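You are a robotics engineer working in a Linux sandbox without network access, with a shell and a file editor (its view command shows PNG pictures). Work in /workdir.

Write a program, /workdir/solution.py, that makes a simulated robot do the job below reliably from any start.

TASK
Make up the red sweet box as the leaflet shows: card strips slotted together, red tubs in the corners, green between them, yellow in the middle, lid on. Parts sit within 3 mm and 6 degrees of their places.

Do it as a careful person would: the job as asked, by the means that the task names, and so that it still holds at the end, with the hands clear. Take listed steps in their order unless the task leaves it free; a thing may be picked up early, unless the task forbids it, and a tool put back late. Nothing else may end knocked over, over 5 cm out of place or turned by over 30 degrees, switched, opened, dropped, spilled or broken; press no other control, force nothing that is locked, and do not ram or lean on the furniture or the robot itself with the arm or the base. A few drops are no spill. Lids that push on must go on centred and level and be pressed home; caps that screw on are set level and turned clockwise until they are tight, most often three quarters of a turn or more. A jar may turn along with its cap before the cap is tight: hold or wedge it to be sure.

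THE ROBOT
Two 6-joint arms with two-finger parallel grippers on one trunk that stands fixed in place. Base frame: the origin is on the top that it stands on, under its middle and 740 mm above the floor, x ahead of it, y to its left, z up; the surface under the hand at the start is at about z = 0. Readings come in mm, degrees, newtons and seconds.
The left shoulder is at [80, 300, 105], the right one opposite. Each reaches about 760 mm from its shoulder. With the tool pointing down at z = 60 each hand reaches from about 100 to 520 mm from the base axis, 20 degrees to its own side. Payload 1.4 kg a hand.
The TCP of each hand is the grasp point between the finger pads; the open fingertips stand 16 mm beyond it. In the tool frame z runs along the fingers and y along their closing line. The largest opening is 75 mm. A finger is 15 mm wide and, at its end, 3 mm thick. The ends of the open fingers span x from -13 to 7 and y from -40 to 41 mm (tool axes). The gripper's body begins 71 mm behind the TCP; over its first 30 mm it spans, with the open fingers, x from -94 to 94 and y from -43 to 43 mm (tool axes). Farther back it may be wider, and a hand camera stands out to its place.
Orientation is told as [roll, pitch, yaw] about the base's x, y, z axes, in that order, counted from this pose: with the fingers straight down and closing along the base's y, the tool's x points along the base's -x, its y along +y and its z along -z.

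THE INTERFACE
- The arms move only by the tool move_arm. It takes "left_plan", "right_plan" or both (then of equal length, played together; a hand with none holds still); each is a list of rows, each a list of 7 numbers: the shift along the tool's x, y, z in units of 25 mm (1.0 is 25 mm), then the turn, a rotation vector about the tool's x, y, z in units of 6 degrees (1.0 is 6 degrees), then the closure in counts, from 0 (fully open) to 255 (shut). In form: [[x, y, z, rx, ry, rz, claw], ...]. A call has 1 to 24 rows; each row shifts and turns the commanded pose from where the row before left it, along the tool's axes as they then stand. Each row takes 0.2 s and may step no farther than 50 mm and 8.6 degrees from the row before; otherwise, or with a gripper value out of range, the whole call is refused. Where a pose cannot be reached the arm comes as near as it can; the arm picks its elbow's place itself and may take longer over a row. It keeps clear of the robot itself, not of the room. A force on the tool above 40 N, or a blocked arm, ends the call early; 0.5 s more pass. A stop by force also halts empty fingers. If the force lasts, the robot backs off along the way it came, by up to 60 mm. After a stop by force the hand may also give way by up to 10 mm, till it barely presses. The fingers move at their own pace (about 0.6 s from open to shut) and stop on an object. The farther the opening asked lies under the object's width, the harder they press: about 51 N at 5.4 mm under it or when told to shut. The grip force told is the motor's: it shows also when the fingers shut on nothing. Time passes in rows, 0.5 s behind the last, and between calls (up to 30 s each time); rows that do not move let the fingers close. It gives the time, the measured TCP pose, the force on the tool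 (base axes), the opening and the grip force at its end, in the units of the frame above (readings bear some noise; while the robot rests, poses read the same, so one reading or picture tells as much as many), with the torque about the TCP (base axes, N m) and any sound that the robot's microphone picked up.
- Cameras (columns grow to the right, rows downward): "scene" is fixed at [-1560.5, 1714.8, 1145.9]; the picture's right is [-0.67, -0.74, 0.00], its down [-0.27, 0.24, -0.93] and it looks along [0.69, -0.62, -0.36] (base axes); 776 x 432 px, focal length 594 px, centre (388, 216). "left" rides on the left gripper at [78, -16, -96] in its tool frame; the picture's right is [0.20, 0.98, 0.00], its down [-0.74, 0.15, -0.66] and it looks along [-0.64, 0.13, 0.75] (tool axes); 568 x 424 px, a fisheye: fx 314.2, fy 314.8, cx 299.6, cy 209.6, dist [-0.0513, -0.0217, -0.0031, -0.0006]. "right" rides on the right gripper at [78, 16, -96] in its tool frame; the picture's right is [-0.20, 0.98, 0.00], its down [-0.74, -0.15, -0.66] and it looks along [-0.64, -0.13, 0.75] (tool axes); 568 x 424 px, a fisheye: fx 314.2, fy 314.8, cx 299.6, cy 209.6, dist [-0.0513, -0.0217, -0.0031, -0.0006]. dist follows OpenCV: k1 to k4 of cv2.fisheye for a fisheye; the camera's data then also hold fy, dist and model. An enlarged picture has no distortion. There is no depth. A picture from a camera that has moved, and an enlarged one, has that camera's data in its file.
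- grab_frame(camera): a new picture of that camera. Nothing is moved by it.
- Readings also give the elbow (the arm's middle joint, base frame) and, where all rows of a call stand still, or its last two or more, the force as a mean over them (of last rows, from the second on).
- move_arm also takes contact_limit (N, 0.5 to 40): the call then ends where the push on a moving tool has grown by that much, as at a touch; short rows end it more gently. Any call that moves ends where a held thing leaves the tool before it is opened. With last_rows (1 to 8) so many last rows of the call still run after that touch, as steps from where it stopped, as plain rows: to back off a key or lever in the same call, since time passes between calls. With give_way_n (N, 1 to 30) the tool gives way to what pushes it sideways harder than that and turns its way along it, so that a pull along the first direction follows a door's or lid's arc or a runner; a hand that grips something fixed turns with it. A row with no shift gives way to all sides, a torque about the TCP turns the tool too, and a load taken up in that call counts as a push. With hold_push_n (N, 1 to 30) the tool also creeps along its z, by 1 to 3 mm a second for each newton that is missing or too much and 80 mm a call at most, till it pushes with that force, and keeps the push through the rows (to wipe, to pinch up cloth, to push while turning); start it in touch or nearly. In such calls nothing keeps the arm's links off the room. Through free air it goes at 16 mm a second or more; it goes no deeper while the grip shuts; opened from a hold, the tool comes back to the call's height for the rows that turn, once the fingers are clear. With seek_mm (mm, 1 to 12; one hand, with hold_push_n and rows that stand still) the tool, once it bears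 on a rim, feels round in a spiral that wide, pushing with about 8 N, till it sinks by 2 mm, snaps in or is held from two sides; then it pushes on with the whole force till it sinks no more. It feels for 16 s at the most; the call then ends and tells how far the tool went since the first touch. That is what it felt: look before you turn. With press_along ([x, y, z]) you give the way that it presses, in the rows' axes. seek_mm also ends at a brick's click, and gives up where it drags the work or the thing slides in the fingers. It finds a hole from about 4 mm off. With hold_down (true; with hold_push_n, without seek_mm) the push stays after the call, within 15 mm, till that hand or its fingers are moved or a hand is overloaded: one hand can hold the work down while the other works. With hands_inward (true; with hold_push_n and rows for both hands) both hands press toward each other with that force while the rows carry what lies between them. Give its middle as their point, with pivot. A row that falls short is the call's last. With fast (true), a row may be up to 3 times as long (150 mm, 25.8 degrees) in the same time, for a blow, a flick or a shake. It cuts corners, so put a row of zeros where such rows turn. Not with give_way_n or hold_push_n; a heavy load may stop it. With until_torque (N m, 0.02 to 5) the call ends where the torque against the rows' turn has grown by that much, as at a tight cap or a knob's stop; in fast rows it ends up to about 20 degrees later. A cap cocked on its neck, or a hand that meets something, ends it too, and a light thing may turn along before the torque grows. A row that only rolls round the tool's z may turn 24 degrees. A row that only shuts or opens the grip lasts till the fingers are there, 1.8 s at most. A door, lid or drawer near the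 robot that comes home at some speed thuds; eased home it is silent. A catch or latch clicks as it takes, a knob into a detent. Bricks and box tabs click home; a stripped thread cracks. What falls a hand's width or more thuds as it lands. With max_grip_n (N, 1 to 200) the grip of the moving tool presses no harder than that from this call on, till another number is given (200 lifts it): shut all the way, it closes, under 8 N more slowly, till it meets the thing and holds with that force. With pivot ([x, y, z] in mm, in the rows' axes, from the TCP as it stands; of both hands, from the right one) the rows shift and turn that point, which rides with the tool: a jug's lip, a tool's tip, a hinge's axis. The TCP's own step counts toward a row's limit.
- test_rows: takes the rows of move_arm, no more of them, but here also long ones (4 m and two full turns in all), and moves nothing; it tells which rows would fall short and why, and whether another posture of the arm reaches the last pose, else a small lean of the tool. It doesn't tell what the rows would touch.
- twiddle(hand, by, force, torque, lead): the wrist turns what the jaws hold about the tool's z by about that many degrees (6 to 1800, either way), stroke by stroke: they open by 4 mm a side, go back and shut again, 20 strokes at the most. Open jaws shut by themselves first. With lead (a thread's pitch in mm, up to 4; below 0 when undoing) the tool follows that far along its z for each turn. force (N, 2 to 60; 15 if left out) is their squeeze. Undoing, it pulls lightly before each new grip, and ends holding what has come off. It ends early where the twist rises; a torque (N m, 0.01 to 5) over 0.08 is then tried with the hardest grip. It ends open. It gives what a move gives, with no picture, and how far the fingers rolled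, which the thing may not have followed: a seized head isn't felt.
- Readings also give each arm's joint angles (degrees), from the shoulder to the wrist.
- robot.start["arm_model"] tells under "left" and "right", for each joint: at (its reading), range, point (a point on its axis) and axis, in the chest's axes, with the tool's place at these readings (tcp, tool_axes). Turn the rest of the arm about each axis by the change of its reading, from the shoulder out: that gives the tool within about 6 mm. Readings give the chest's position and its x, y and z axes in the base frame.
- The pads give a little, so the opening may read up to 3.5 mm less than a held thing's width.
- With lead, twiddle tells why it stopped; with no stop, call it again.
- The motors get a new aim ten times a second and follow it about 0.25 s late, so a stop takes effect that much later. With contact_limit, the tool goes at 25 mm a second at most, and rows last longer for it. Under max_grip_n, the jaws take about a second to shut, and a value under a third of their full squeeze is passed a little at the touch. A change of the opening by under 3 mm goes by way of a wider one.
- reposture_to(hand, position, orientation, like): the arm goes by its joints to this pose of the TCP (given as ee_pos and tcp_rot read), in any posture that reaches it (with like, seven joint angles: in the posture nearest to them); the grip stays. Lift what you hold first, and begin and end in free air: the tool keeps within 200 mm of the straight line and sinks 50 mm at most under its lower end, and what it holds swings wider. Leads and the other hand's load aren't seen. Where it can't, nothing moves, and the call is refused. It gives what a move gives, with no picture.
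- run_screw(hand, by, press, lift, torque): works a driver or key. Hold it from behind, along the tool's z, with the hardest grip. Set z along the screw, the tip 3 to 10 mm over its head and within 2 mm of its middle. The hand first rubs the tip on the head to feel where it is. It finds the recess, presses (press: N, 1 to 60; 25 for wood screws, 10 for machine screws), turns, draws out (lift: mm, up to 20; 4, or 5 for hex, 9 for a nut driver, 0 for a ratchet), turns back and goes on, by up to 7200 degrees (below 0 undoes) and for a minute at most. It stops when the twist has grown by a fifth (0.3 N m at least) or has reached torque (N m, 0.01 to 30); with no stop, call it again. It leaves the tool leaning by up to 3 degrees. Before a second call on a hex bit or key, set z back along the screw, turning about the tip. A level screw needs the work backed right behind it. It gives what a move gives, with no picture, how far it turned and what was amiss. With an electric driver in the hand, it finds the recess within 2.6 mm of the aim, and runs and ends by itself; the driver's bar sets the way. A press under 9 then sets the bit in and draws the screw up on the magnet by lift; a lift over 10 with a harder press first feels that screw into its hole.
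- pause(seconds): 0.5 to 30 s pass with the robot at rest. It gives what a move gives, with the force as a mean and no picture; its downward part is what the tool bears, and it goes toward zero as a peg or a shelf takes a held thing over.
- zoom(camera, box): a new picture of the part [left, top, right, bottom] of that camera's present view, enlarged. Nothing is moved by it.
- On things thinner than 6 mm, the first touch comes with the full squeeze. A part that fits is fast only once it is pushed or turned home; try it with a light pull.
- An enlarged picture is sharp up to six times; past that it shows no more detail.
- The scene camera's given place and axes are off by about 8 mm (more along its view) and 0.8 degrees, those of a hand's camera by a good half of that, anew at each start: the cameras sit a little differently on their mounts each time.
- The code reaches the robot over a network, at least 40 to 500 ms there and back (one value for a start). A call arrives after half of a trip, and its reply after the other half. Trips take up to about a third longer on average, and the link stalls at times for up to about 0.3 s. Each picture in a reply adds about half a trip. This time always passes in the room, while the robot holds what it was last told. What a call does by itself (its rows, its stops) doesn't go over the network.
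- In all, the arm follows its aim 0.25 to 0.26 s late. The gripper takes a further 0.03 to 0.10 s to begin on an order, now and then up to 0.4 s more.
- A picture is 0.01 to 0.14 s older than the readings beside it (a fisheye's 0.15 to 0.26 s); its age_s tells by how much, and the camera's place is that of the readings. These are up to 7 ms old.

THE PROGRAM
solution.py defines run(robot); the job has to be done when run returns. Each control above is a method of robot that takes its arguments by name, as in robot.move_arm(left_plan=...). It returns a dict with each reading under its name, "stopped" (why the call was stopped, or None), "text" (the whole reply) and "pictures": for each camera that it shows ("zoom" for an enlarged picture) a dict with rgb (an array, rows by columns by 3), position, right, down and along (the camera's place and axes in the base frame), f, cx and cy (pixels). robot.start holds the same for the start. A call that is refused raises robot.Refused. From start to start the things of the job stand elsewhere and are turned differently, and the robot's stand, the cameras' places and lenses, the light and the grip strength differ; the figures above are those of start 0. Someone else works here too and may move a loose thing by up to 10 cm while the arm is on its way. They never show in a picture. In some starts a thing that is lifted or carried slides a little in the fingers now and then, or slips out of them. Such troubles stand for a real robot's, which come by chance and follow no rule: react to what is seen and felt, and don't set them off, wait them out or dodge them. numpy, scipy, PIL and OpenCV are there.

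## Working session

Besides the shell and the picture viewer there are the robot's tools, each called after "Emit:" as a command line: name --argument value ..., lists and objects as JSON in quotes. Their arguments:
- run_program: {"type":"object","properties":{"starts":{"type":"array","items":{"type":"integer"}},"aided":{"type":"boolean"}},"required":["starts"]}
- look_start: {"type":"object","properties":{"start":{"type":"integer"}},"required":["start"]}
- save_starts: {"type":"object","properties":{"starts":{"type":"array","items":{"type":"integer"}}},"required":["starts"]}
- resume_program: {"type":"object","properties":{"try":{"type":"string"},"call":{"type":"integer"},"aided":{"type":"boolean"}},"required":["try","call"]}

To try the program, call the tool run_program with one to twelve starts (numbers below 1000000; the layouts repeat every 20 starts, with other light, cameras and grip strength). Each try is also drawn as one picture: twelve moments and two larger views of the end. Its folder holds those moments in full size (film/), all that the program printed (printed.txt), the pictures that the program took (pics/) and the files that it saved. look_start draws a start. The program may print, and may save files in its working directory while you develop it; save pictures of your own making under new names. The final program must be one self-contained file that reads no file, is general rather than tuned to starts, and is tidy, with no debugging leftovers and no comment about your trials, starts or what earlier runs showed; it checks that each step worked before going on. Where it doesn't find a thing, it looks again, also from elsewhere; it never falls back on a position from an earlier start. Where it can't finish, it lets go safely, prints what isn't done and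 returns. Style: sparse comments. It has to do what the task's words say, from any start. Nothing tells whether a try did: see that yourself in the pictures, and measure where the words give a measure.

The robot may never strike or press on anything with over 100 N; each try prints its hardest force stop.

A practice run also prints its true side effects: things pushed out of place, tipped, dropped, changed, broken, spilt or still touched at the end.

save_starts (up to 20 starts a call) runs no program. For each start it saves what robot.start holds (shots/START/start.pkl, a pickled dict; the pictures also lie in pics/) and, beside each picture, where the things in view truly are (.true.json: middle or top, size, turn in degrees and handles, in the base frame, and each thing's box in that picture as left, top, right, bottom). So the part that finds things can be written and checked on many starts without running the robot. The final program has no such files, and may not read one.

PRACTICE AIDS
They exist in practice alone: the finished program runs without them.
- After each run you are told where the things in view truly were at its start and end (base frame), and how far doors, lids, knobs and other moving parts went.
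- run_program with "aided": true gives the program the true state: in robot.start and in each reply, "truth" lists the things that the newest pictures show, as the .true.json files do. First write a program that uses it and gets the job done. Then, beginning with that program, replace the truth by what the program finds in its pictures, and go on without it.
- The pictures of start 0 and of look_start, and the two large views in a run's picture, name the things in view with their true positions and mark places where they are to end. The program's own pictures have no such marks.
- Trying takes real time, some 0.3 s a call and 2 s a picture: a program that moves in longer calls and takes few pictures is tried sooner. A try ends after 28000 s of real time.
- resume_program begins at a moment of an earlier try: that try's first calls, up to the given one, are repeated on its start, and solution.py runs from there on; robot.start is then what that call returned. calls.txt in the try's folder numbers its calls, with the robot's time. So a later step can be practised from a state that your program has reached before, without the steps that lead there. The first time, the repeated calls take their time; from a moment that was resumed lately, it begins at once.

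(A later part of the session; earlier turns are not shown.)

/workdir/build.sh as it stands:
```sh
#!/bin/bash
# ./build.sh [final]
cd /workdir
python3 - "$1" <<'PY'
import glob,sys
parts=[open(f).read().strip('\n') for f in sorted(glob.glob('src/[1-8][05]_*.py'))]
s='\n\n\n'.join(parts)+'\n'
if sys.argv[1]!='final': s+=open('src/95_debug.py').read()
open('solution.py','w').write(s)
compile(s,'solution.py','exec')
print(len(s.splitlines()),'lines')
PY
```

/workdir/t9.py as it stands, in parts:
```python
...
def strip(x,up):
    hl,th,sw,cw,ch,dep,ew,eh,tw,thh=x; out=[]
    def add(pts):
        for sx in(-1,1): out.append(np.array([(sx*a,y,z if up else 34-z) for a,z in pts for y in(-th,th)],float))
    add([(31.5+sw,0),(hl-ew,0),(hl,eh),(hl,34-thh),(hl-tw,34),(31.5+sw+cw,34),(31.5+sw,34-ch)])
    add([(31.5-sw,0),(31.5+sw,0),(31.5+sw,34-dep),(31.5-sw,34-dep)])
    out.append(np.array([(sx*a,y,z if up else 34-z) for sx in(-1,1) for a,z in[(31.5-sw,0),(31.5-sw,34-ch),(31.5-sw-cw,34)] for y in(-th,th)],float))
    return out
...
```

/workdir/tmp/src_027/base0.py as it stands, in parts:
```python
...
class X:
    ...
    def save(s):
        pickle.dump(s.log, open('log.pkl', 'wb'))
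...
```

View /workdir/tmp/a.jpg

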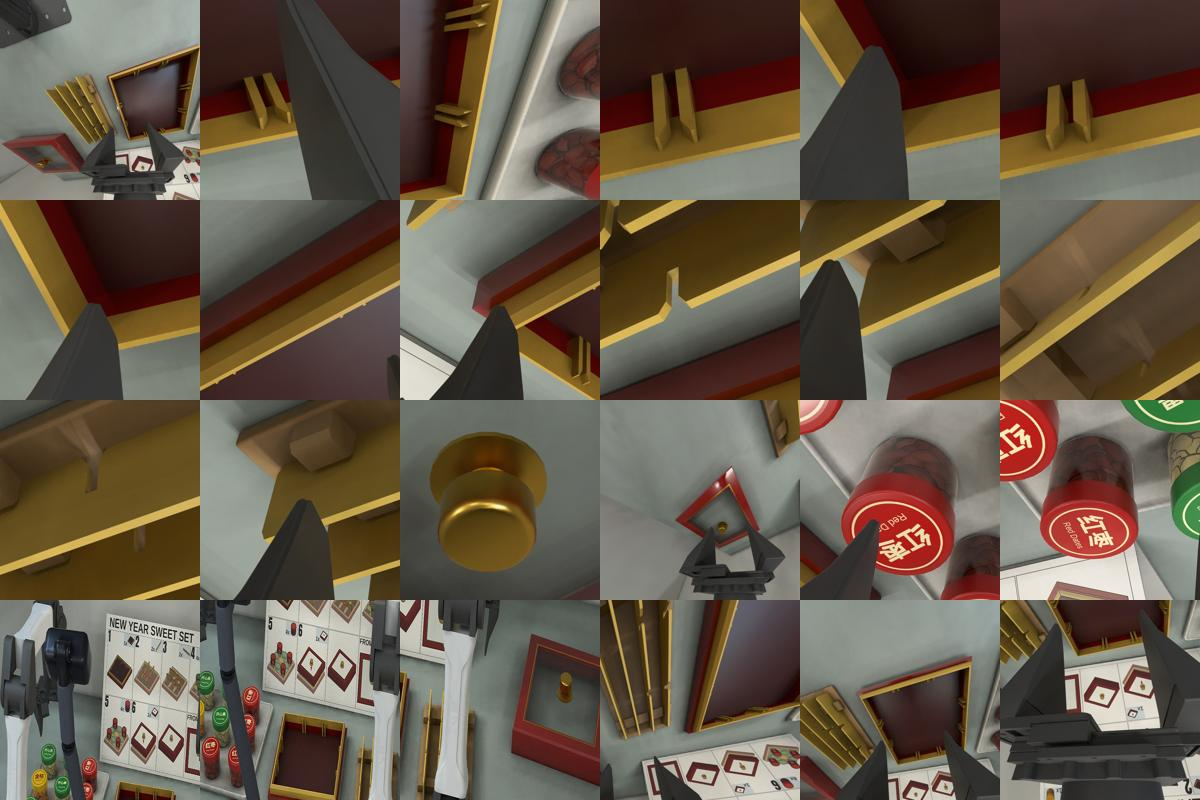

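```bash
cd /workdir && echo '{}' > mode.json && cp -r src tmp/src_031 && ./build.sh final && python3 -m pyflakes solution.py 2>&1 | head; grep -n "open(\|pickle\|json\|truth\|print(" solution.py; grep -n "#" solution.py | cut -c1-140
```

```text
2040 lines
python3.13: No module named pyflakes
2035:        print("The box is made up.")
2037:        print(f"Not done: {job.undone()} not in place, because {trouble}.")
13:# Part sizes in mm.
18:# Finger cross-sections in the tool frame: z, near x, far x, inner y, outer y.
20:# Where the search for each thing begins; nothing is handled before it has been seen.
30:# ---------------------------------------------------------------- geometry
119:# ---------------------------------------------------------------- part models
287:# ---------------------------------------------------------------- vision
567:# ---------------------------------------------------------------- fallen parts
691:# ---------------------------------------------------------------- kinematics
790:# ---------------------------------------------------------------- arms
792:# Degrees by which friction makes each joint trail its aim.
794:# Part of the tool's error that holds only near the present posture.
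959:# ---------------------------------------------------------------- things
1142:# ---------------------------------------------------------------- seeing and handling
1144:# Places to look from, about an arm's base: radius, azimuth and the hand's turn, inward.
1165:    # ---- moving
1223:    # ---- looking
1318:    # ---- planning
1362:    # ---- taking and putting
1494:# ---------------------------------------------------------------- picking up what has fallen
1570:    # ---- tubs
1631:    # ---- strips
1652:                # A hand that pinches it sees it edge-on, which tells its sideways place at most.
1677:        # It lies flat: one hand lifts it by its edges and passes it to the other.
1712:# ---------------------------------------------------------------- the steps
1738:    # ---- strips
1806:    # ---- tubs
1845:            # No arm reaches both: pass the tub on through another cell.
1858:            # The list of tubs may be out of date, or others must go first.
1885:                # Glare can hide the colour, but hardly the ring; the tub may also lean a little.
1944:    # ---- lid
1978:    # ---- the whole
```

Emit:
run_program --starts '[40,45,49,52]'

```text
start 40: the program ran to its end; ended at 1064 s after 600 calls; force stops 0; side effects: none; picture: runs/031_start40/film.png
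truly, at the start (base frame, mm): 
truly, at the end (base frame, mm): red sweet box middle [334.0, -41.0, 20.0], turned -90.0 degrees; slotted card strip middle [333.0, -9.0, 23.0], turned 0.0 degrees; slotted card strip middle [333.0, -72.0, 23.0], turned 0.0 degrees; slotted card strip middle [365.0, -41.0, 23.0], turned 90.0 degrees; slotted card strip middle [302.0, -41.0, 23.0], turned 90.0 degrees; pistachio tub middle [396.0, -41.0, 33.0], turned -162.0 degrees; red date tub middle [270.0, -105.0, 33.0], turned 156.0 degrees; red date tub middle [397.0, -104.0, 33.0], turned 13.0 degrees; kumquat tub middle [334.0, -41.0, 33.0], turned -134.0 degrees; pistachio tub middle [333.0, 23.0, 33.0], turned -136.0 degrees; red date tub middle [270.0, 22.0, 33.0], turned -171.0 degrees; pistachio tub middle [333.0, -103.0, 33.0], turned 98.0 degrees; pistachio tub middle [271.0, -40.0, 33.0], turned -121.0 degrees; red date tub middle [397.0, 22.0, 33.0], turned -12.0 degrees; sweet box lid middle [334.0, -41.0, 58.0], turned 0.0 degrees; white tub tray middle [377.0, 220.0, 7.0], turned -91.0 degrees
The box is made up.

start 45: the program ran to its end; ended at 957 s after 549 calls; force stops 0; side effects: none; picture: runs/031_start45/film.png
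truly, at the start (base frame, mm): red sweet box middle [262.0, -104.0, 20.0], turned -90.0 degrees; slotted card strip middle [255.0, -265.0, 25.0], turned -9.0 degrees; slotted card strip middle [250.0, -295.0, 25.0], turned -9.0 degrees; slotted card strip middle [246.0, -324.0, 25.0], turned -9.0 degrees; slotted card strip middle [241.0, -354.0, 25.0], turned -9.0 degrees; pistachio tub middle [178.0, 253.0, 35.0], turned -110.0 degrees; red date tub middle [185.0, 169.0, 35.0], turned -63.0 degrees; red date tub middle [192.0, 85.0, 35.0], turned -66.0 degrees; kumquat tub middle [261.0, 260.0, 35.0], turned -69.0 degrees; pistachio tub middle [269.0, 176.0, 35.0], turned -72.0 degrees; red date tub middle [276.0, 93.0, 35.0], turned -75.0 degrees; pistachio tub middle [345.0, 267.0, 35.0], turned -78.0 degrees; pistachio tub middle [352.0, 184.0, 35.0], turned -81.0 degrees; red date tub middle [359.0, 100.0, 35.0], turned -84.0 degrees; sweet box lid middle [280.0, -510.0, 36.0], turned -90.0 degrees; strip rack middle [248.0, -309.0, 10.0], turned -99.0 degrees
truly, at the end (base frame, mm): red sweet box middle [262.0, -104.0, 20.0], turned -90.0 degrees; slotted card strip middle [262.0, -72.0, 23.0], turned 0.0 degrees; slotted card strip middle [262.0, -135.0, 23.0], turned 0.0 degrees; slotted card strip middle [294.0, -103.0, 23.0], turned 90.0 degrees; slotted card strip middle [231.0, -104.0, 23.0], turned 90.0 degrees; pistachio tub middle [262.0, -41.0, 33.0], turned -85.0 degrees; red date tub middle [326.0, -40.0, 33.0], turned -106.0 degrees; red date tub middle [200.0, -41.0, 33.0], turned 13.0 degrees; kumquat tub middle [263.0, -103.0, 33.0], turned -125.0 degrees; pistachio tub middle [326.0, -103.0, 33.0], turned -82.0 degrees; red date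 tub middle [199.0, -168.0, 33.0], turned -164.0 degrees; pistachio tub middle [262.0, -167.0, 33.0], turned -134.0 degrees; pistachio tub middle [200.0, -104.0, 33.0], turned -80.0 degrees; sweet box lid middle [262.0, -105.0, 58.0], turned 0.0 degrees; strip rack middle [248.0, -309.0, 10.0], turned -99.0 degrees; white tub tray middle [269.0, 176.0, 7.0], turned -85.0 degrees
The box is made up.

start 49: the program ran to its end; ended at 904 s after 636 calls; force stops 0; side effects: none; picture: runs/031_start49/film.png
truly, at the start (base frame, mm): 
truly, at the end (base frame, mm): red sweet box middle [323.0, -98.0, 20.0], turned -86.0 degrees; slotted card strip middle [321.0, -67.0, 23.0], turned 4.0 degrees; slotted card strip middle [324.0, -130.0, 23.0], turned 4.0 degrees; slotted card strip middle [354.0, -97.0, 23.0], turned 94.0 degrees; slotted card strip middle [291.0, -100.0, 23.0], turned 94.0 degrees; pistachio tub middle [318.0, -35.0, 33.0], turned 159.0 degrees; red date tub middle [382.0, -32.0, 33.0], turned -75.0 degrees; red date tub middle [256.0, -39.0, 33.0], turned 13.0 degrees; kumquat tub middle [323.0, -97.0, 33.0], turned -127.0 degrees; pistachio tub middle [385.0, -94.0, 33.0], turned -85.0 degrees; red date tub middle [389.0, -156.0, 33.0], turned -178.0 degrees; pistachio tub middle [326.0, -161.0, 33.0], turned -132.0 degrees; pistachio tub middle [259.0, -102.0, 33.0], turned -81.0 degrees; red date tub middle [264.0, -165.0, 33.0], turned -96.0 degrees; sweet box lid middle [323.0, -99.0, 58.0], turned 4.0 degrees; strip rack middle [316.0, -297.0, 10.0], turned -93.0 degrees
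The box is made up.

start 52: the program ran to its end; ended at 870 s after 593 calls; force stops 0; side effects: none; picture: runs/031_start52/film.png
truly, at the start (base frame, mm): 
truly, at the end (base frame, mm): red sweet box middle [303.0, -51.0, 20.0], turned -95.0 degrees; slotted card strip middle [306.0, -20.0, 23.0], turned -5.0 degrees; slotted card strip middle [300.0, -82.0, 23.0], turned -5.0 degrees; slotted card strip middle [335.0, -54.0, 23.0], turned 85.0 degrees; slotted card strip middle [272.0, -47.0, 23.0], turned 85.0 degrees; pistachio tub middle [310.0, 11.0, 33.0], turned -57.0 degrees; red date tub middle [372.0, 6.0, 33.0], turned 4.0 degrees; red date tub middle [360.0, -120.0, 33.0], turned -177.0 degrees; kumquat tub middle [304.0, -51.0, 33.0], turned -139.0 degrees; pistachio tub middle [298.0, -113.0, 33.0], turned -108.0 degrees; red date tub middle [247.0, 17.0, 33.0], turned -9.0 degrees; pistachio tub middle [366.0, -56.0, 33.0], turned -136.0 degrees; pistachio tub middle [240.0, -45.0, 33.0], turned -127.0 degrees; red date tub middle [235.0, -107.0, 33.0], turned 163.0 degrees; sweet box lid middle [303.0, -51.0, 58.0], turned -5.0 degrees; strip rack middle [292.0, -264.0, 10.0], turned -84.0 degrees
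The box is made up.
```

```bash
cd /workdir && ls runs/031_start40 && cat runs/031_start40/printed.txt | cut -c1-300 && cat > meas.py <<'E'
import sys,re,numpy as np
txt=open(sys.argv[1]).read()
for m in re.finditer(r'start (\d+):.*?\n(?:truly, at the start.*\n)?truly, at the end[^:]*: (.*)',txt):
    items=re.findall(r'([a-z ]+?) middle \[(.*?)\], turned (\S+) degrees',m.group(2))
    items=[(n.strip(),np.array(eval(p)),float(t)) for n,p,t in items]
    _,c,t=[i for i in items if i[0]=='red sweet box'][0]
    a=np.radians(t+90);R=np.array([[np.cos(a),np.sin(a)],[-np.sin(a),np.cos(a)]])
    tub=[];st=[];ok=True
    for n,p,u in items:
        d=R@(p-c)[:2]
        if 'tub' in n and 'tray' not in n:
            cell=np.round(d/63);tub.append(np.hypot(*(d-63*cell)))
            ok&=('kumquat','pistachio','red date')[int(abs(cell).sum())] in n and abs(p[2]-33)<=1
        if 'card strip' in n:
            k=np.argmax(abs(d));e=d.copy();e[k]=abs(e[k])-31.5;st.append(np.hypot(*e));ok&=abs(p[2]-23)<=1 and abs((u-t+45)%90-45)<3
        if 'lid' in n: lid=np.hypot(*d);ok&=abs(p[2]-58)<=1
    print(m.group(1),'ok' if ok and len(tub)==9 and len(st)==4 else 'BAD','tubs',np.round(sorted(tub),1),'strips',np.round(max(st),1),'lid',round(lid,1))
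E
cat > tmp/r31.txt <<'E'
start 40: x
truly, at the end (base frame, mm): red sweet box middle [334.0, -41.0, 20.0], turned -90.0 degrees; slotted card strip middle [333.0, -9.0, 23.0], turned 0.0 degrees; slotted card strip middle [333.0, -72.0, 23.0], turned 0.0 degrees; slotted card strip middle [365.0, -41.0, 23.0], turned 90.0 degrees; slotted card strip middle [302.0, -41.0, 23.0], turned 90.0 degrees; pistachio tub middle [396.0, -41.0, 33.0], turned -162.0 degrees; red date tub middle [270.0, -105.0, 33.0], turned 156.0 degrees; red date tub middle [397.0, -104.0, 33.0], turned 13.0 degrees; kumquat tub middle [334.0, -41.0, 33.0], turned -134.0 degrees; pistachio tub middle [333.0, 23.0, 33.0], turned -136.0 degrees; red date tub middle [270.0, 22.0, 33.0], turned -171.0 degrees; pistachio tub middle [333.0, -103.0, 33.0], turned 98.0 degrees; pistachio tub middle [271.0, -40.0, 33.0], turned -121.0 degrees; red date tub middle [397.0, 22.0, 33.0], turned -12.0 degrees; sweet box lid middle [334.0, -41.0, 58.0], turned 0.0 degrees
start 45: x
truly, at the end (base frame, mm): red sweet box middle [262.0, -104.0, 20.0], turned -90.0 degrees; slotted card strip middle [262.0, -72.0, 23.0], turned 0.0 degrees; slotted card strip middle [262.0, -135.0, 23.0], turned 0.0 degrees; slotted card strip middle [294.0, -103.0, 23.0], turned 90.0 degrees; slotted card strip middle [231.0, -104.0, 23.0], turned 90.0 degrees; pistachio tub middle [262.0, -41.0, 33.0], turned -85.0 degrees; red date tub middle [326.0, -40.0, 33.0], turned -106.0 degrees; red date tub middle [200.0, -41.0, 33.0], turned 13.0 degrees; kumquat tub middle [263.0, -103.0, 33.0], turned -125.0 degrees; pistachio tub middle [326.0, -103.0, 33.0], turned -82.0 degrees; red date tub middle [199.0, -168.0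, 33.0], turned -164.0 degrees; pistachio tub middle [262.0, -167.0, 33.0], turned -134.0 degrees; pistachio tub middle [200.0, -104.0, 33.0], turned -80.0 degrees; sweet box lid middle [262.0, -105.0, 58.0], turned 0.0 degrees
start 49: x
truly, at the end (base frame, mm): red sweet box middle [323.0, -98.0, 20.0], turned -86.0 degrees; slotted card strip middle [321.0, -67.0, 23.0], turned 4.0 degrees; slotted card strip middle [324.0, -130.0, 23.0], turned 4.0 degrees; slotted card strip middle [354.0, -97.0, 23.0], turned 94.0 degrees; slotted card strip middle [291.0, -100.0, 23.0], turned 94.0 degrees; pistachio tub middle [318.0, -35.0, 33.0], turned 159.0 degrees; red date tub middle [382.0, -32.0, 33.0], turned -75.0 degrees; red date tub middle [256.0, -39.0, 33.0], turned 13.0 degrees; kumquat tub middle [323.0, -97.0, 33.0], turned -127.0 degrees; pistachio tub middle [385.0, -94.0, 33.0], turned -85.0 degrees; red date tub middle [389.0, -156.0, 33.0], turned -178.0 degrees; pistachio tub middle [326.0, -161.0, 33.0], turned -132.0 degrees; pistachio tub middle [259.0, -102.0, 33.0], turned -81.0 degrees; red date tub middle [264.0, -165.0, 33.0], turned -96.0 degrees; sweet box lid middle [323.0, -99.0, 58.0], turned 4.0 degrees
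start 52: x
truly, at the end (base frame, mm): red sweet box middle [303.0, -51.0, 20.0], turned -95.0 degrees; slotted card strip middle [306.0, -20.0, 23.0], turned -5.0 degrees; slotted card strip middle [300.0, -82.0, 23.0], turned -5.0 degrees; slotted card strip middle [335.0, -54.0, 23.0], turned 85.0 degrees; slotted card strip middle [272.0, -47.0, 23.0], turned 85.0 degrees; pistachio tub middle [310.0, 11.0, 33.0], turned -57.0 degrees; red date tub middle [372.0, 6.0, 33.0], turned 4.0 degrees; red date tub middle [360.0, -120.0, 33.0], turned -177.0 degrees; kumquat tub middle [304.0, -51.0, 33.0], turned -139.0 degrees; pistachio tub middle [298.0, -113.0, 33.0], turned -108.0 degrees; red date tub middle [247.0, 17.0, 33.0], turned -9.0 degrees; pistachio tub middle [366.0, -56.0, 33.0], turned -136.0 degrees; pistachio tub middle [240.0, -45.0, 33.0], turned -127.0 degrees; red date tub middle [235.0, -107.0, 33.0], turned 163.0 degrees; sweet box lid middle [303.0, -51.0, 58.0], turned -5.0 degrees
E
python3 meas.py tmp/r31.txt
```

```text
calls.txt
film
film.png
pics
printed.txt
solution.py
The box is made up.
40 ok tubs [0.  0.  0.  1.  1.  1.  1.4 1.4 1.4] strips 1.1 lid 0.0
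45 BAD tubs [0.  0.  1.  1.  1.  1.4 1.4 1.4] strips 1.1 lid 1.0
49 ok tubs [0.6 0.6 0.6 0.9 1.  1.2 1.3 1.4 1.4] strips 1.3 lid 1.0
52 ok tubs [0.5 0.6 0.8 0.8 0.9 1.  1.3 1.3 1.7] strips 1.3 lid 0.0
```

View /workdir/runs/031_start45/film.png

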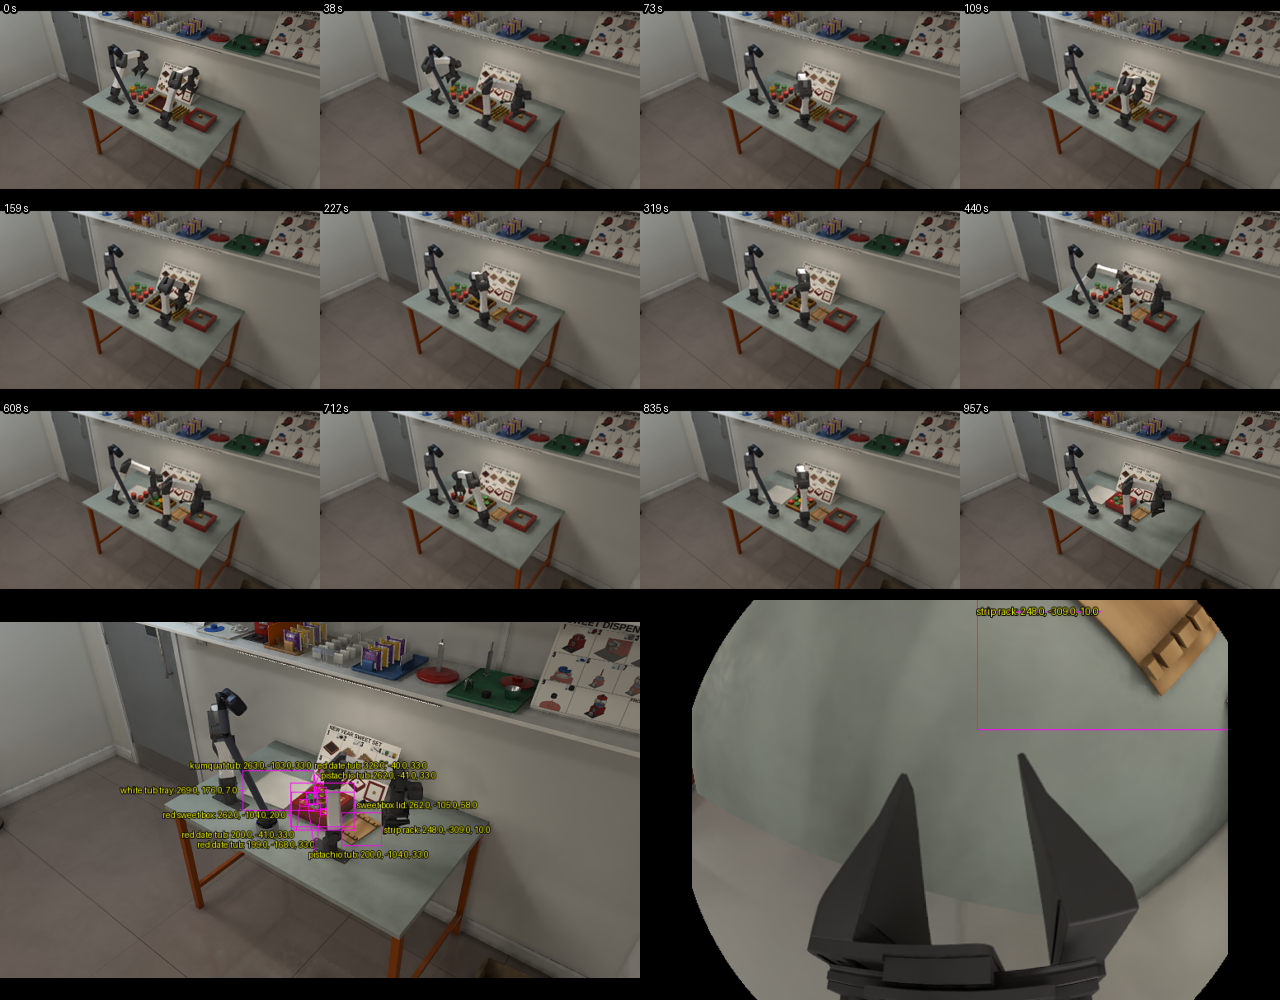

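```bash
cd /workdir && ls runs/031_start45/pics | tail -30 | tr '\n' ' '; ls runs/031_start45/pics | wc -l; tail -12 runs/031_start45/calls.txt | cut -c1-120
```

```text
522_right.json 522_right.png 528_right.json 528_right.png 530_right.json 530_right.png 536_right.json 536_right.png 543_right.json 543_right.png 547_right.json 547_right.png 550_right.json 550_right.png 555_right.json 555_right.png 559_right.json 559_right.png 562_right.json 562_right.png 569_right.json 569_right.png 575_right.json 575_right.png 581_right.json 581_right.png 591_right.json 591_right.png 602_right.json 602_right.png 240
538 936.0 s move_arm
539 937.5 s move_arm
540 939.0 s move_arm
541 940.6 s move_arm
542 942.8 s move_arm
543 944.1 s move_arm
544 946.6 s move_arm
545 948.6 s move_arm
546 948.9 s grab_frame
547 954.9 s move_arm
548 955.9 s move_arm
549 957.2 s pause
```

```bash
cd /workdir && python3 -c "
from PIL import Image
fs=['runs/031_start45/pics/%d_right.png'%n for n in (543,550,602)]
W=Image.new('RGB',(3*426,318))
for i,f in enumerate(fs):
    W.paste(Image.open(f).convert('RGB').resize((426,318)),(426*i,0))
W.save('tmp/a.jpg')"
```

```text
(no output)
```

View /workdir/tmp/a.jpg

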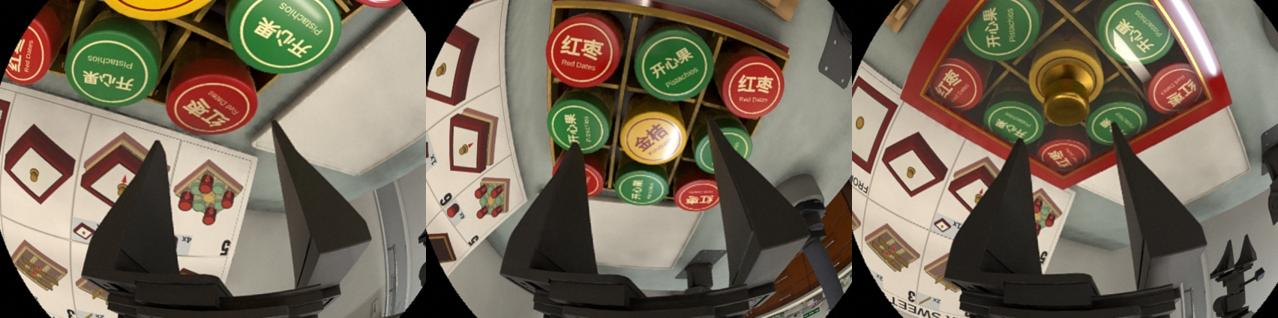

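Emit:
run_program --starts '[41,42,43,44,46,47]'

```text
start 41: the program ran to its end; ended at 818 s after 551 calls; force stops 0; side effects: none; picture: runs/032_start41/film.png
truly, at the start (base frame, mm): 
truly, at the end (base frame, mm): red sweet box middle [322.0, -53.0, 20.0], turned -94.0 degrees; slotted card strip middle [323.0, -21.0, 23.0], turned -4.0 degrees; slotted card strip middle [319.0, -84.0, 23.0], turned -4.0 degrees; slotted card strip middle [353.0, -55.0, 23.0], turned 86.0 degrees; slotted card strip middle [290.0, -51.0, 23.0], turned 86.0 degrees; pistachio tub middle [326.0, 10.0, 33.0], turned 153.0 degrees; red date tub middle [263.0, 14.0, 33.0], turned -160.0 degrees; red date tub middle [380.0, -120.0, 33.0], turned -175.0 degrees; kumquat tub middle [321.0, -54.0, 33.0], turned -122.0 degrees; pistachio tub middle [259.0, -48.0, 33.0], turned -79.0 degrees; red date tub middle [254.0, -112.0, 33.0], turned 176.0 degrees; pistachio tub middle [317.0, -115.0, 33.0], turned -143.0 degrees; pistachio tub middle [384.0, -58.0, 33.0], turned -133.0 degrees; red date tub middle [388.0, 5.0, 33.0], turned -104.0 degrees; sweet box lid middle [321.0, -52.0, 58.0], turned -4.0 degrees; strip rack middle [309.0, -263.0, 10.0], turned -88.0 degrees
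The box is made up.

start 42: the program ran to its end; ended at 980 s after 549 calls; force stops 0; side effects: none; picture: runs/032_start42/film.png
truly, at the start (base frame, mm): 
truly, at the end (base frame, mm): red sweet box middle [244.0, -110.0, 20.0], turned -91.0 degrees; slotted card strip middle [245.0, -79.0, 23.0], turned -1.0 degrees; slotted card strip middle [243.0, -142.0, 23.0], turned -1.0 degrees; slotted card strip middle [276.0, -111.0, 23.0], turned 89.0 degrees; slotted card strip middle [213.0, -109.0, 23.0], turned 89.0 degrees; pistachio tub middle [246.0, -48.0, 33.0], turned -106.0 degrees; red date tub middle [309.0, -48.0, 33.0], turned -119.0 degrees; kumquat tub middle [244.0, -111.0, 33.0], turned -134.0 degrees; pistachio tub middle [243.0, -173.0, 33.0], turned -104.0 degrees; red date tub middle [181.0, -172.0, 33.0], turned -83.0 degrees; pistachio tub middle [181.0, -109.0, 33.0], turned -118.0 degrees; pistachio tub middle [308.0, -111.0, 33.0], turned -101.0 degrees; red date tub middle [182.0, -46.0, 33.0], turned -14.0 degrees; sweet box lid middle [244.0, -111.0, 58.0], turned -1.0 degrees; strip rack middle [276.0, -307.0, 10.0], turned -97.0 degrees; white tub tray middle [261.0, 170.0, 7.0], turned -91.0 degrees
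The box is made up.

start 43: the program ran to its end; ended at 1290 s after 775 calls; force stops 0; side effects: none; picture: runs/032_start43/film.png
truly, at the start (base frame, mm): red sweet box middle [395.0, -85.0, 20.0], turned -87.0 degrees; slotted card strip middle [402.0, -268.0, 25.0], turned 0.0 degrees; slotted card strip middle [401.0, -298.0, 25.0], turned 0.0 degrees; slotted card strip middle [401.0, -328.0, 25.0], turned 0.0 degrees; slotted card strip middle [401.0, -358.0, 25.0], turned 0.0 degrees; pistachio tub middle [291.0, 264.0, 35.0], turned -115.0 degrees; red date tub middle [291.0, 180.0, 35.0], turned -68.0 degrees; red date tub middle [291.0, 96.0, 35.0], turned -71.0 degrees; kumquat tub middle [375.0, 264.0, 35.0], turned -74.0 degrees; pistachio tub middle [375.0, 180.0, 35.0], turned -77.0 degrees; red date tub middle [375.0, 96.0, 35.0], turned -80.0 degrees; pistachio tub middle [458.0, 277.0, 35.0], turned -20.0 degrees; pistachio tub middle [461.0, 171.0, 35.0], turned 15.0 degrees; red date tub middle [459.0, 96.0, 35.0], turned -89.0 degrees; sweet box lid middle [438.0, -533.0, 36.0], turned -73.0 degrees; strip rack middle [401.0, -313.0, 10.0], turned -90.0 degrees
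truly, at the end (base frame, mm): red sweet box middle [395.0, -85.0, 20.0], turned -87.0 degrees; slotted card strip middle [393.0, -54.0, 23.0], turned 3.0 degrees; slotted card strip middle [396.0, -117.0, 23.0], turned 3.0 degrees; slotted card strip middle [426.0, -84.0, 23.0], turned 93.0 degrees; slotted card strip middle [363.0, -87.0, 23.0], turned 93.0 degrees; pistachio tub middle [391.0, -23.0, 33.0], turned -136.0 degrees; red date tub middle [454.0, -20.0, 33.0], turned -77.0 degrees; red date tub middle [336.0, -150.0, 33.0], turned 12.0 degrees; kumquat tub middle [395.0, -86.0, 33.0], turned -129.0 degrees; pistachio tub middle [459.0, -82.0, 33.0], turned -87.0 degrees; red date tub middle [329.0, -26.0, 33.0], turned -1.0 degrees; pistachio tub middle [332.0, -88.0, 33.0], turned 34.0 degrees; pistachio tub middle [399.0, -149.0, 33.0], turned -8.0 degrees; red date tub middle [461.0, -144.0, 33.0], turned -177.0 degrees; sweet box lid middle [394.0, -86.0, 58.0], turned 3.0 degrees; strip rack middle [401.0, -313.0, 10.0], turned -91.0 degrees
The box is made up.

start 44: the program ran to its end; ended at 803 s after 539 calls; force stops 0; side effects: none; picture: runs/032_start44/film.png
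truly, at the start (base frame, mm): red sweet box middle [347.0, 2.0, 20.0], turned -94.0 degrees; slotted card strip middle [370.0, -150.0, 25.0], turned 0.0 degrees; slotted card strip middle [370.0, -180.0, 25.0], turned 0.0 degrees; slotted card strip middle [370.0, -210.0, 25.0], turned 0.0 degrees; slotted card strip middle [370.0, -240.0, 25.0], turned 0.0 degrees; pistachio tub middle [291.0, 364.0, 35.0], turned -115.0 degrees; red date tub middle [291.0, 280.0, 35.0], turned -68.0 degrees; red date tub middle [291.0, 196.0, 35.0], turned -71.0 degrees; kumquat tub middle [375.0, 364.0, 35.0], turned -74.0 degrees; pistachio tub middle [375.0, 280.0, 35.0], turned -77.0 degrees; red date tub middle [375.0, 196.0, 35.0], turned -80.0 degrees; pistachio tub middle [463.0, 379.0, 35.0], turned 30.0 degrees; pistachio tub middle [459.0, 280.0, 35.0], turned -86.0 degrees; red date tub middle [459.0, 196.0, 35.0], turned -89.0 degrees; sweet box lid middle [378.0, -410.0, 36.0], turned -108.0 degrees; white tub tray middle [375.0, 280.0, 7.0], turned -90.0 degrees
truly, at the end (base frame, mm): red sweet box middle [347.0, 2.0, 20.0], turned -94.0 degrees; slotted card strip middle [349.0, 34.0, 23.0], turned -4.0 degrees; slotted card strip middle [344.0, -29.0, 23.0], turned -4.0 degrees; slotted card strip middle [378.0, 0.0, 23.0], turned 86.0 degrees; slotted card strip middle [315.0, 4.0, 23.0], turned 86.0 degrees; pistachio tub middle [284.0, 7.0, 33.0], turned -152.0 degrees; red date tub middle [289.0, 69.0, 33.0], turned -117.0 degrees; red date tub middle [279.0, -56.0, 33.0], turned -177.0 degrees; kumquat tub middle [346.0, 2.0, 33.0], turned -123.0 degrees; pistachio tub middle [342.0, -60.0, 33.0], turned -127.0 degrees; red date tub middle [414.0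, 61.0, 33.0], turned -6.0 degrees; pistachio tub middle [351.0, 65.0, 33.0], turned -32.0 degrees; pistachio tub middle [410.0, -2.0, 33.0], turned -123.0 degrees; red date tub middle [405.0, -66.0, 33.0], turned -138.0 degrees; sweet box lid middle [347.0, 2.0, 58.0], turned -4.0 degrees; white tub tray middle [375.0, 280.0, 7.0], turned -90.0 degrees
The box is made up.

start 46: the program ran to its end; ended at 898 s after 601 calls; force stops 0; side effects: none; picture: runs/032_start46/film.png
truly, at the start (base frame, mm): red sweet box middle [297.0, -51.0, 20.0], turned -87.0 degrees; slotted card strip middle [282.0, -216.0, 25.0], turned 5.0 degrees; slotted card strip middle [285.0, -246.0, 25.0], turned 5.0 degrees; slotted card strip middle [287.0, -276.0, 25.0], turned 5.0 degrees; slotted card strip middle [290.0, -306.0, 25.0], turned 5.0 degrees; pistachio tub middle [230.0, 318.0, 35.0], turned -117.0 degrees; red date tub middle [227.0, 234.0, 35.0], turned -70.0 degrees; red date tub middle [224.0, 150.0, 35.0], turned -73.0 degrees; kumquat tub middle [314.0, 315.0, 35.0], turned -76.0 degrees; pistachio tub middle [311.0, 231.0, 35.0], turned -79.0 degrees; red date tub middle [308.0, 147.0, 35.0], turned -82.0 degrees; pistachio tub middle [398.0, 312.0, 35.0], turned -85.0 degrees; pistachio tub middle [395.0, 228.0, 35.0], turned -88.0 degrees; red date tub middle [384.0, 156.0, 35.0], turned -7.0 degrees; sweet box lid middle [425.0, -523.0, 36.0], turned -96.0 degrees; white tub tray middle [311.0, 231.0, 7.0], turned -92.0 degrees
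truly, at the end (base frame, mm): red sweet box middle [297.0, -51.0, 20.0], turned -87.0 degrees; slotted card strip middle [295.0, -20.0, 23.0], turned 3.0 degrees; slotted card strip middle [298.0, -82.0, 23.0], turned 3.0 degrees; slotted card strip middle [328.0, -49.0, 23.0], turned 93.0 degrees; slotted card strip middle [265.0, -53.0, 23.0], turned 93.0 degrees; pistachio tub middle [233.0, -55.0, 33.0], turned 180.0 degrees; red date tub middle [355.0, 15.0, 33.0], turned -22.0 degrees; red date tub middle [237.0, -117.0, 33.0], turned -160.0 degrees; kumquat tub middle [297.0, -51.0, 33.0], turned -164.0 degrees; pistachio tub middle [300.0, -114.0, 33.0], turned -133.0 degrees; red date tub middle [231.0, 9.0, 33.0], turned -1.0 degrees; pistachio tub middle [360.0, -47.0, 33.0], turned -127.0 degrees; pistachio tub middle [293.0, 12.0, 33.0], turned -175.0 degrees; red date tub middle [364.0, -110.0, 33.0], turned -15.0 degrees; sweet box lid middle [296.0, -51.0, 58.0], turned 3.0 degrees; strip rack middle [286.0, -261.0, 10.0], turned -85.0 degrees
The box is made up.

start 47: the program ran to its end; ended at 1078 s after 600 calls; force stops 0; side effects: none; picture: runs/032_start47/film.png
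truly, at the start (base frame, mm): 
truly, at the end (base frame, mm): red sweet box middle [342.0, 69.0, 20.0], turned -89.0 degrees; slotted card strip middle [341.0, 101.0, 23.0], turned 1.0 degrees; slotted card strip middle [342.0, 38.0, 23.0], turned 1.0 degrees; slotted card strip middle [374.0, 70.0, 23.0], turned 91.0 degrees; slotted card strip middle [311.0, 68.0, 23.0], turned 91.0 degrees; pistachio tub middle [341.0, 133.0, 33.0], turned 158.0 degrees; red date tub middle [278.0, 131.0, 33.0], turned 171.0 degrees; red date tub middle [404.0, 133.0, 33.0], turned -25.0 degrees; kumquat tub middle [342.0, 70.0, 33.0], turned -151.0 degrees; pistachio tub middle [342.0, 7.0, 33.0], turned -120.0 degrees; red date tub middle [405.0, 8.0, 33.0], turned -123.0 degrees; pistachio tub middle [404.0, 71.0, 33.0], turned -148.0 degrees; pistachio tub middle [279.0, 68.0, 33.0], turned -84.0 degrees; red date tub middle [280.0, 5.0, 33.0], turned 138.0 degrees; sweet box lid middle [342.0, 70.0, 58.0], turned 1.0 degrees; white tub tray middle [325.0, 330.0, 7.0], turned -90.0 degrees
The box is made up.
```

```bash
cd /workdir && cat > m2.py <<'E'
import numpy as np
def m(name,box,t,tubs):
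    a=np.radians(t+90);R=np.array([[np.cos(a),np.sin(a)],[-np.sin(a),np.cos(a)]])
    d=(np.reshape(tubs,(-1,2))-box)@R.T;c=np.round(d/63)
    print(name,len(d),''.join('ygr'[int(k)] for k in abs(c).sum(1)),np.round(np.sort(np.linalg.norm(d-63*c,axis=1))[-3:],1))
E
python3 -c "
from m2 import m
m(41,(322,-53),-94,[326,10,263,14,380,-120,321,-54,259,-48,254,-112,317,-115,384,-58,388,5])
m(42,(244,-110),-91,[246,-48,309,-48,244,-111,243,-173,181,-172,181,-109,308,-111,182,-46])
m(43,(395,-85),-87,[391,-23,454,-20,336,-150,395,-86,459,-82,329,-26,332,-88,399,-149,461,-144])
m(44,(347,2),-94,[284,7,289,69,279,-56,346,2,342,-60,414,61,351,65,410,-2,405,-66])
m(46,(297,-51),-87,[233,-55,355,15,237,-117,297,-51,300,-114,231,9,360,-47,293,12,364,-110])
m(47,(342,69),-89,[341,133,278,131,404,133,342,70,342,7,405,8,404,71,279,68,280,5])
"
cat > lastp.py <<'E'
import sys,glob
from PIL import Image
W=Image.new('RGB',(4*284,212*((len(sys.argv)+2)//4)))
for i,r in enumerate(sys.argv[1:]):
    f=sorted(glob.glob(r+'/pics/*t.png'),key=lambda f:int(f.split('/')[-1].split('_')[0]))[-1]
    W.paste(Image.open(f).convert('RGB').resize((284,212)),(284*(i%4),212*(i//4)))
W.save('tmp/a.jpg')
E
python3 lastp.py runs/031_start4[09] runs/031_start52 runs/032_start4[123467] ; awk '{print $4}' runs/032_start43/calls.txt | sort | uniq -c; head -3 runs/032_start43/calls.txt; ls runs/032_start43/pics | wc -l; cat src/95_debug.py | head -80
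```

```text
41 9 grrygrggr [1.  1.3 1.4]
42 8 grygrggr [1.  1.1 1.3]
43 9 grrygrggr [1.3 1.4 1.4]
44 9 grrygrggr [0.9 1.  1. ]
46 9 grrygrggr [1.  1.3 1.6]
47 9 grrygrggr [1.3 1.4 1.5]
    147 grab_frame
    545 move_arm
     68 pause
     15 zoom
1 1.3 s move_arm
2 1.6 s grab_frame
3 3.5 s move_arm
330


# ================= development only
import pickle, traceback, functools
from PIL import Image
np.set_printoptions(precision=1, suppress=True, linewidth=200)
D = dict(n=0, calls=0, t=0, log=[], view=None, truth=None)
def say(*a):
    with open('trace.txt', 'a') as f: print(f"[{D['calls']:3d} p{D['n']:<3d}]", *a, file=f)
    if a[0] in ('TROUBLE', 'SOUND', 'END') and 'slipped' not in str(a[1]) and not (MODE.get('quiet') and a[0] != 'END'): print(f"[{D['calls']:3d} p{D['n']:<3d}]", *a)
def overlay(view, fits, tag):
    im = np.clip(view.rgb, 0, 255).astype(np.uint8).copy()
    for f in fits:
        if f is None or not hasattr(f, 'points'): continue
        for u, h in zip(view.project(apply(f.T, f.points)), f.hit):
            cv2.circle(im, tuple(int(round(x)) for x in u), 1, (0, 255, 255) if h else (255, 0, 255), -1)
    Image.fromarray(im).save(f"ov{view.n:03d}_{tag}.jpg", quality=88)
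def wrapm(cls, name):
    def deco(f):
        old = getattr(cls, name)
        setattr(cls, name, lambda self, *a, **k: f(old, self, *a, **k))
    return deco
class Spy:
    def __init__(s, r): s.r = r; s.start = r.start; s.Refused = r.Refused
    def __getattr__(s, name):
        def call(**k):
            fake = False
            if name == 'move_arm':
                key = [x for x in k if 'plan' in x][0]; rows = k[key]; hand = key[:-5]
                if D.get('drop') is not None and getattr(D['job'], hand).load and np.abs(np.array(rows)[:, :6]).max() > 0:
                    if D['drop'] < len(rows):
                        n = D['drop']; rows = k[key] = rows[:n] + [r[:6] + [0.0] for r in rows[n:n + 2]]; fake = True; D['drop'] = None
                    else: D['drop'] -= len(rows)
                for r in rows: D['cmd'] = D['cmd'] @ nudge(np.array(r[:6]) * [25, 25, 25, 6, 6, 6])
            rep = getattr(s.r, name)(**k); D['calls'] += 1; D['last'] = rep
            D['fake'] = fake and not rep['stopped']
            if D['fake']: rep['stopped'] = 'EMULATED: the held thing left the tool'
            if rep.get('truth'): D['truth'] = rep['truth']
            if name == 'move_arm' and (rep['stopped'] or any('reach' in x for x in rep)):
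                say('STOP', rep['stopped'], [(x, rep[x]) for x in rep if 'reach' in x])
            for x in rep:
                if 'sound' in x or 'hear' in x: say('SOUND', x, rep[x])
            if rep.get('pictures'): D['pic'] = list(rep['pictures'].values())[0]
            return rep
        return call
import json
MODE = json.load(open('/workdir/mode.json'))
RNG = np.random.default_rng(MODE.get('seed', 0))
@wrapm(Arm, 'send')
def _(old, self, rows, **k):
    D['cmd'] = D.setdefault('aims', {}).get(self.hand, self.first)
    try: return old(self, rows, **k)
    except Trouble:
        if D['fake']: self.aim = D['cmd']; self.claw = 0.0
        raise
    finally: D['aims'][self.hand] = D['cmd'] if D['fake'] or not (D['last']['stopped'] or any('reach' in x for x in D['last'])) else self.read
@wrapm(Arm, '__init__')
def _(old, self, *a):
    old(self, *a); self.first = self.read
@wrapm(Job, 'take')
def _(old, self, arm, load, *a, **k):
    D['drop'] = None; kind = load.name.split()[-1]
    old(self, arm, load, *a, **k)
    D['takes'] = D.get('takes', 0) + 1
    if type(load).__name__ in ('TubLoad', 'StripLoad', 'LidLoad') and not D.get('dropped') and RNG.random() < MODE.get(kind, 0):
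        D['drop'] = int(RNG.integers(*MODE.get('rows', (0, 28)))); D['dropped'] = MODE.get('rest', True)
    else: D['dropped'] = D.get('dropped') and type(load).__name__ not in ('TubLoad', 'StripLoad', 'LidLoad') and kind == 'tub'
@wrapm(Arm, 'view')
def _(old, self, *a, **k):
    v = old(self, *a, **k); D['n'] += 1; v.n = D['n']; D['view'] = v
    D['log'].append(dict(n=v.n, call=D['calls'], hand=self.hand, pic=D['pic'], mount=self.mount, where=self.where(), q=self.q, opening=self.opening, gains=v.gains,
        load=self.load and (self.load.name, self.load.T.copy()), truth=D['truth'], places={t.name: t.place() for t in (D['job'].box, D['job'].rack)}, lid=D['job'].lid,
        strips=list(D['job'].box.strips), tubs={c: (t.colour, t.top.copy()) for c, t in D['job'].box.tubs.items()}, rack=dict(D['job'].rack.strips)))
    return v
@wrapm(Filter, 'correct')
def _(old, self, predict, fit, *a, **k):
    D['learnt'] = fit; D['corr'] += 1; return old(self, predict, fit, *a, **k)
@wrapm(Fit, 'good')
def _(old, self, *a, **k):
    D['fit'] = self; return old(self, *a, **k)
```

View /workdir/tmp/a.jpg

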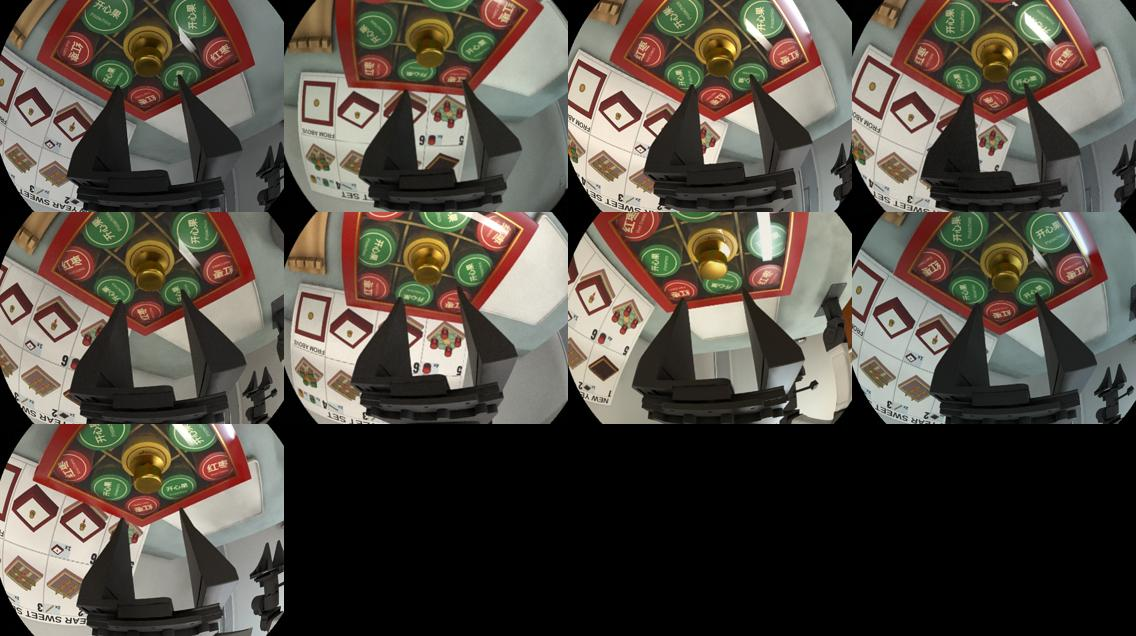

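```bash
cd /workdir && ls shots | tr '\n' ' '; python3 - <<'E'
import json,glob
for s in range(20):
    d={}
    for f in glob.glob(f'shots/{s}/pics/*.true.json')+glob.glob(f'shots/{s}/*.true.json'):
        j=json.load(open(f))
        for t in (j if isinstance(j,list) else j.get('things',j)):
            d.setdefault(t['name'] if 'name' in t else str(t)[:30],t)
    if s==0: print(list(d.values())[0])
    def g(k):
        t=d.get(k)
        return '%4d %4d %4d'%(*t['middle'][:2],t.get('turn',t.get('turn_deg',0))) if t else ' '*14
    print(s,'|',g('red sweet box'),'|',g('white tub tray'),'|',g('strip rack'),'|',g('sweet box lid'),'|',g('kumquat tub'))
E
```

```text
0 1 10 11 12 13 14 15 16 17 18 19 2 3 4 5 6 7 8 9 Traceback (most recent call last):
  File "<stdin>", line 8, in <module>
IndexError: list index out of range
```

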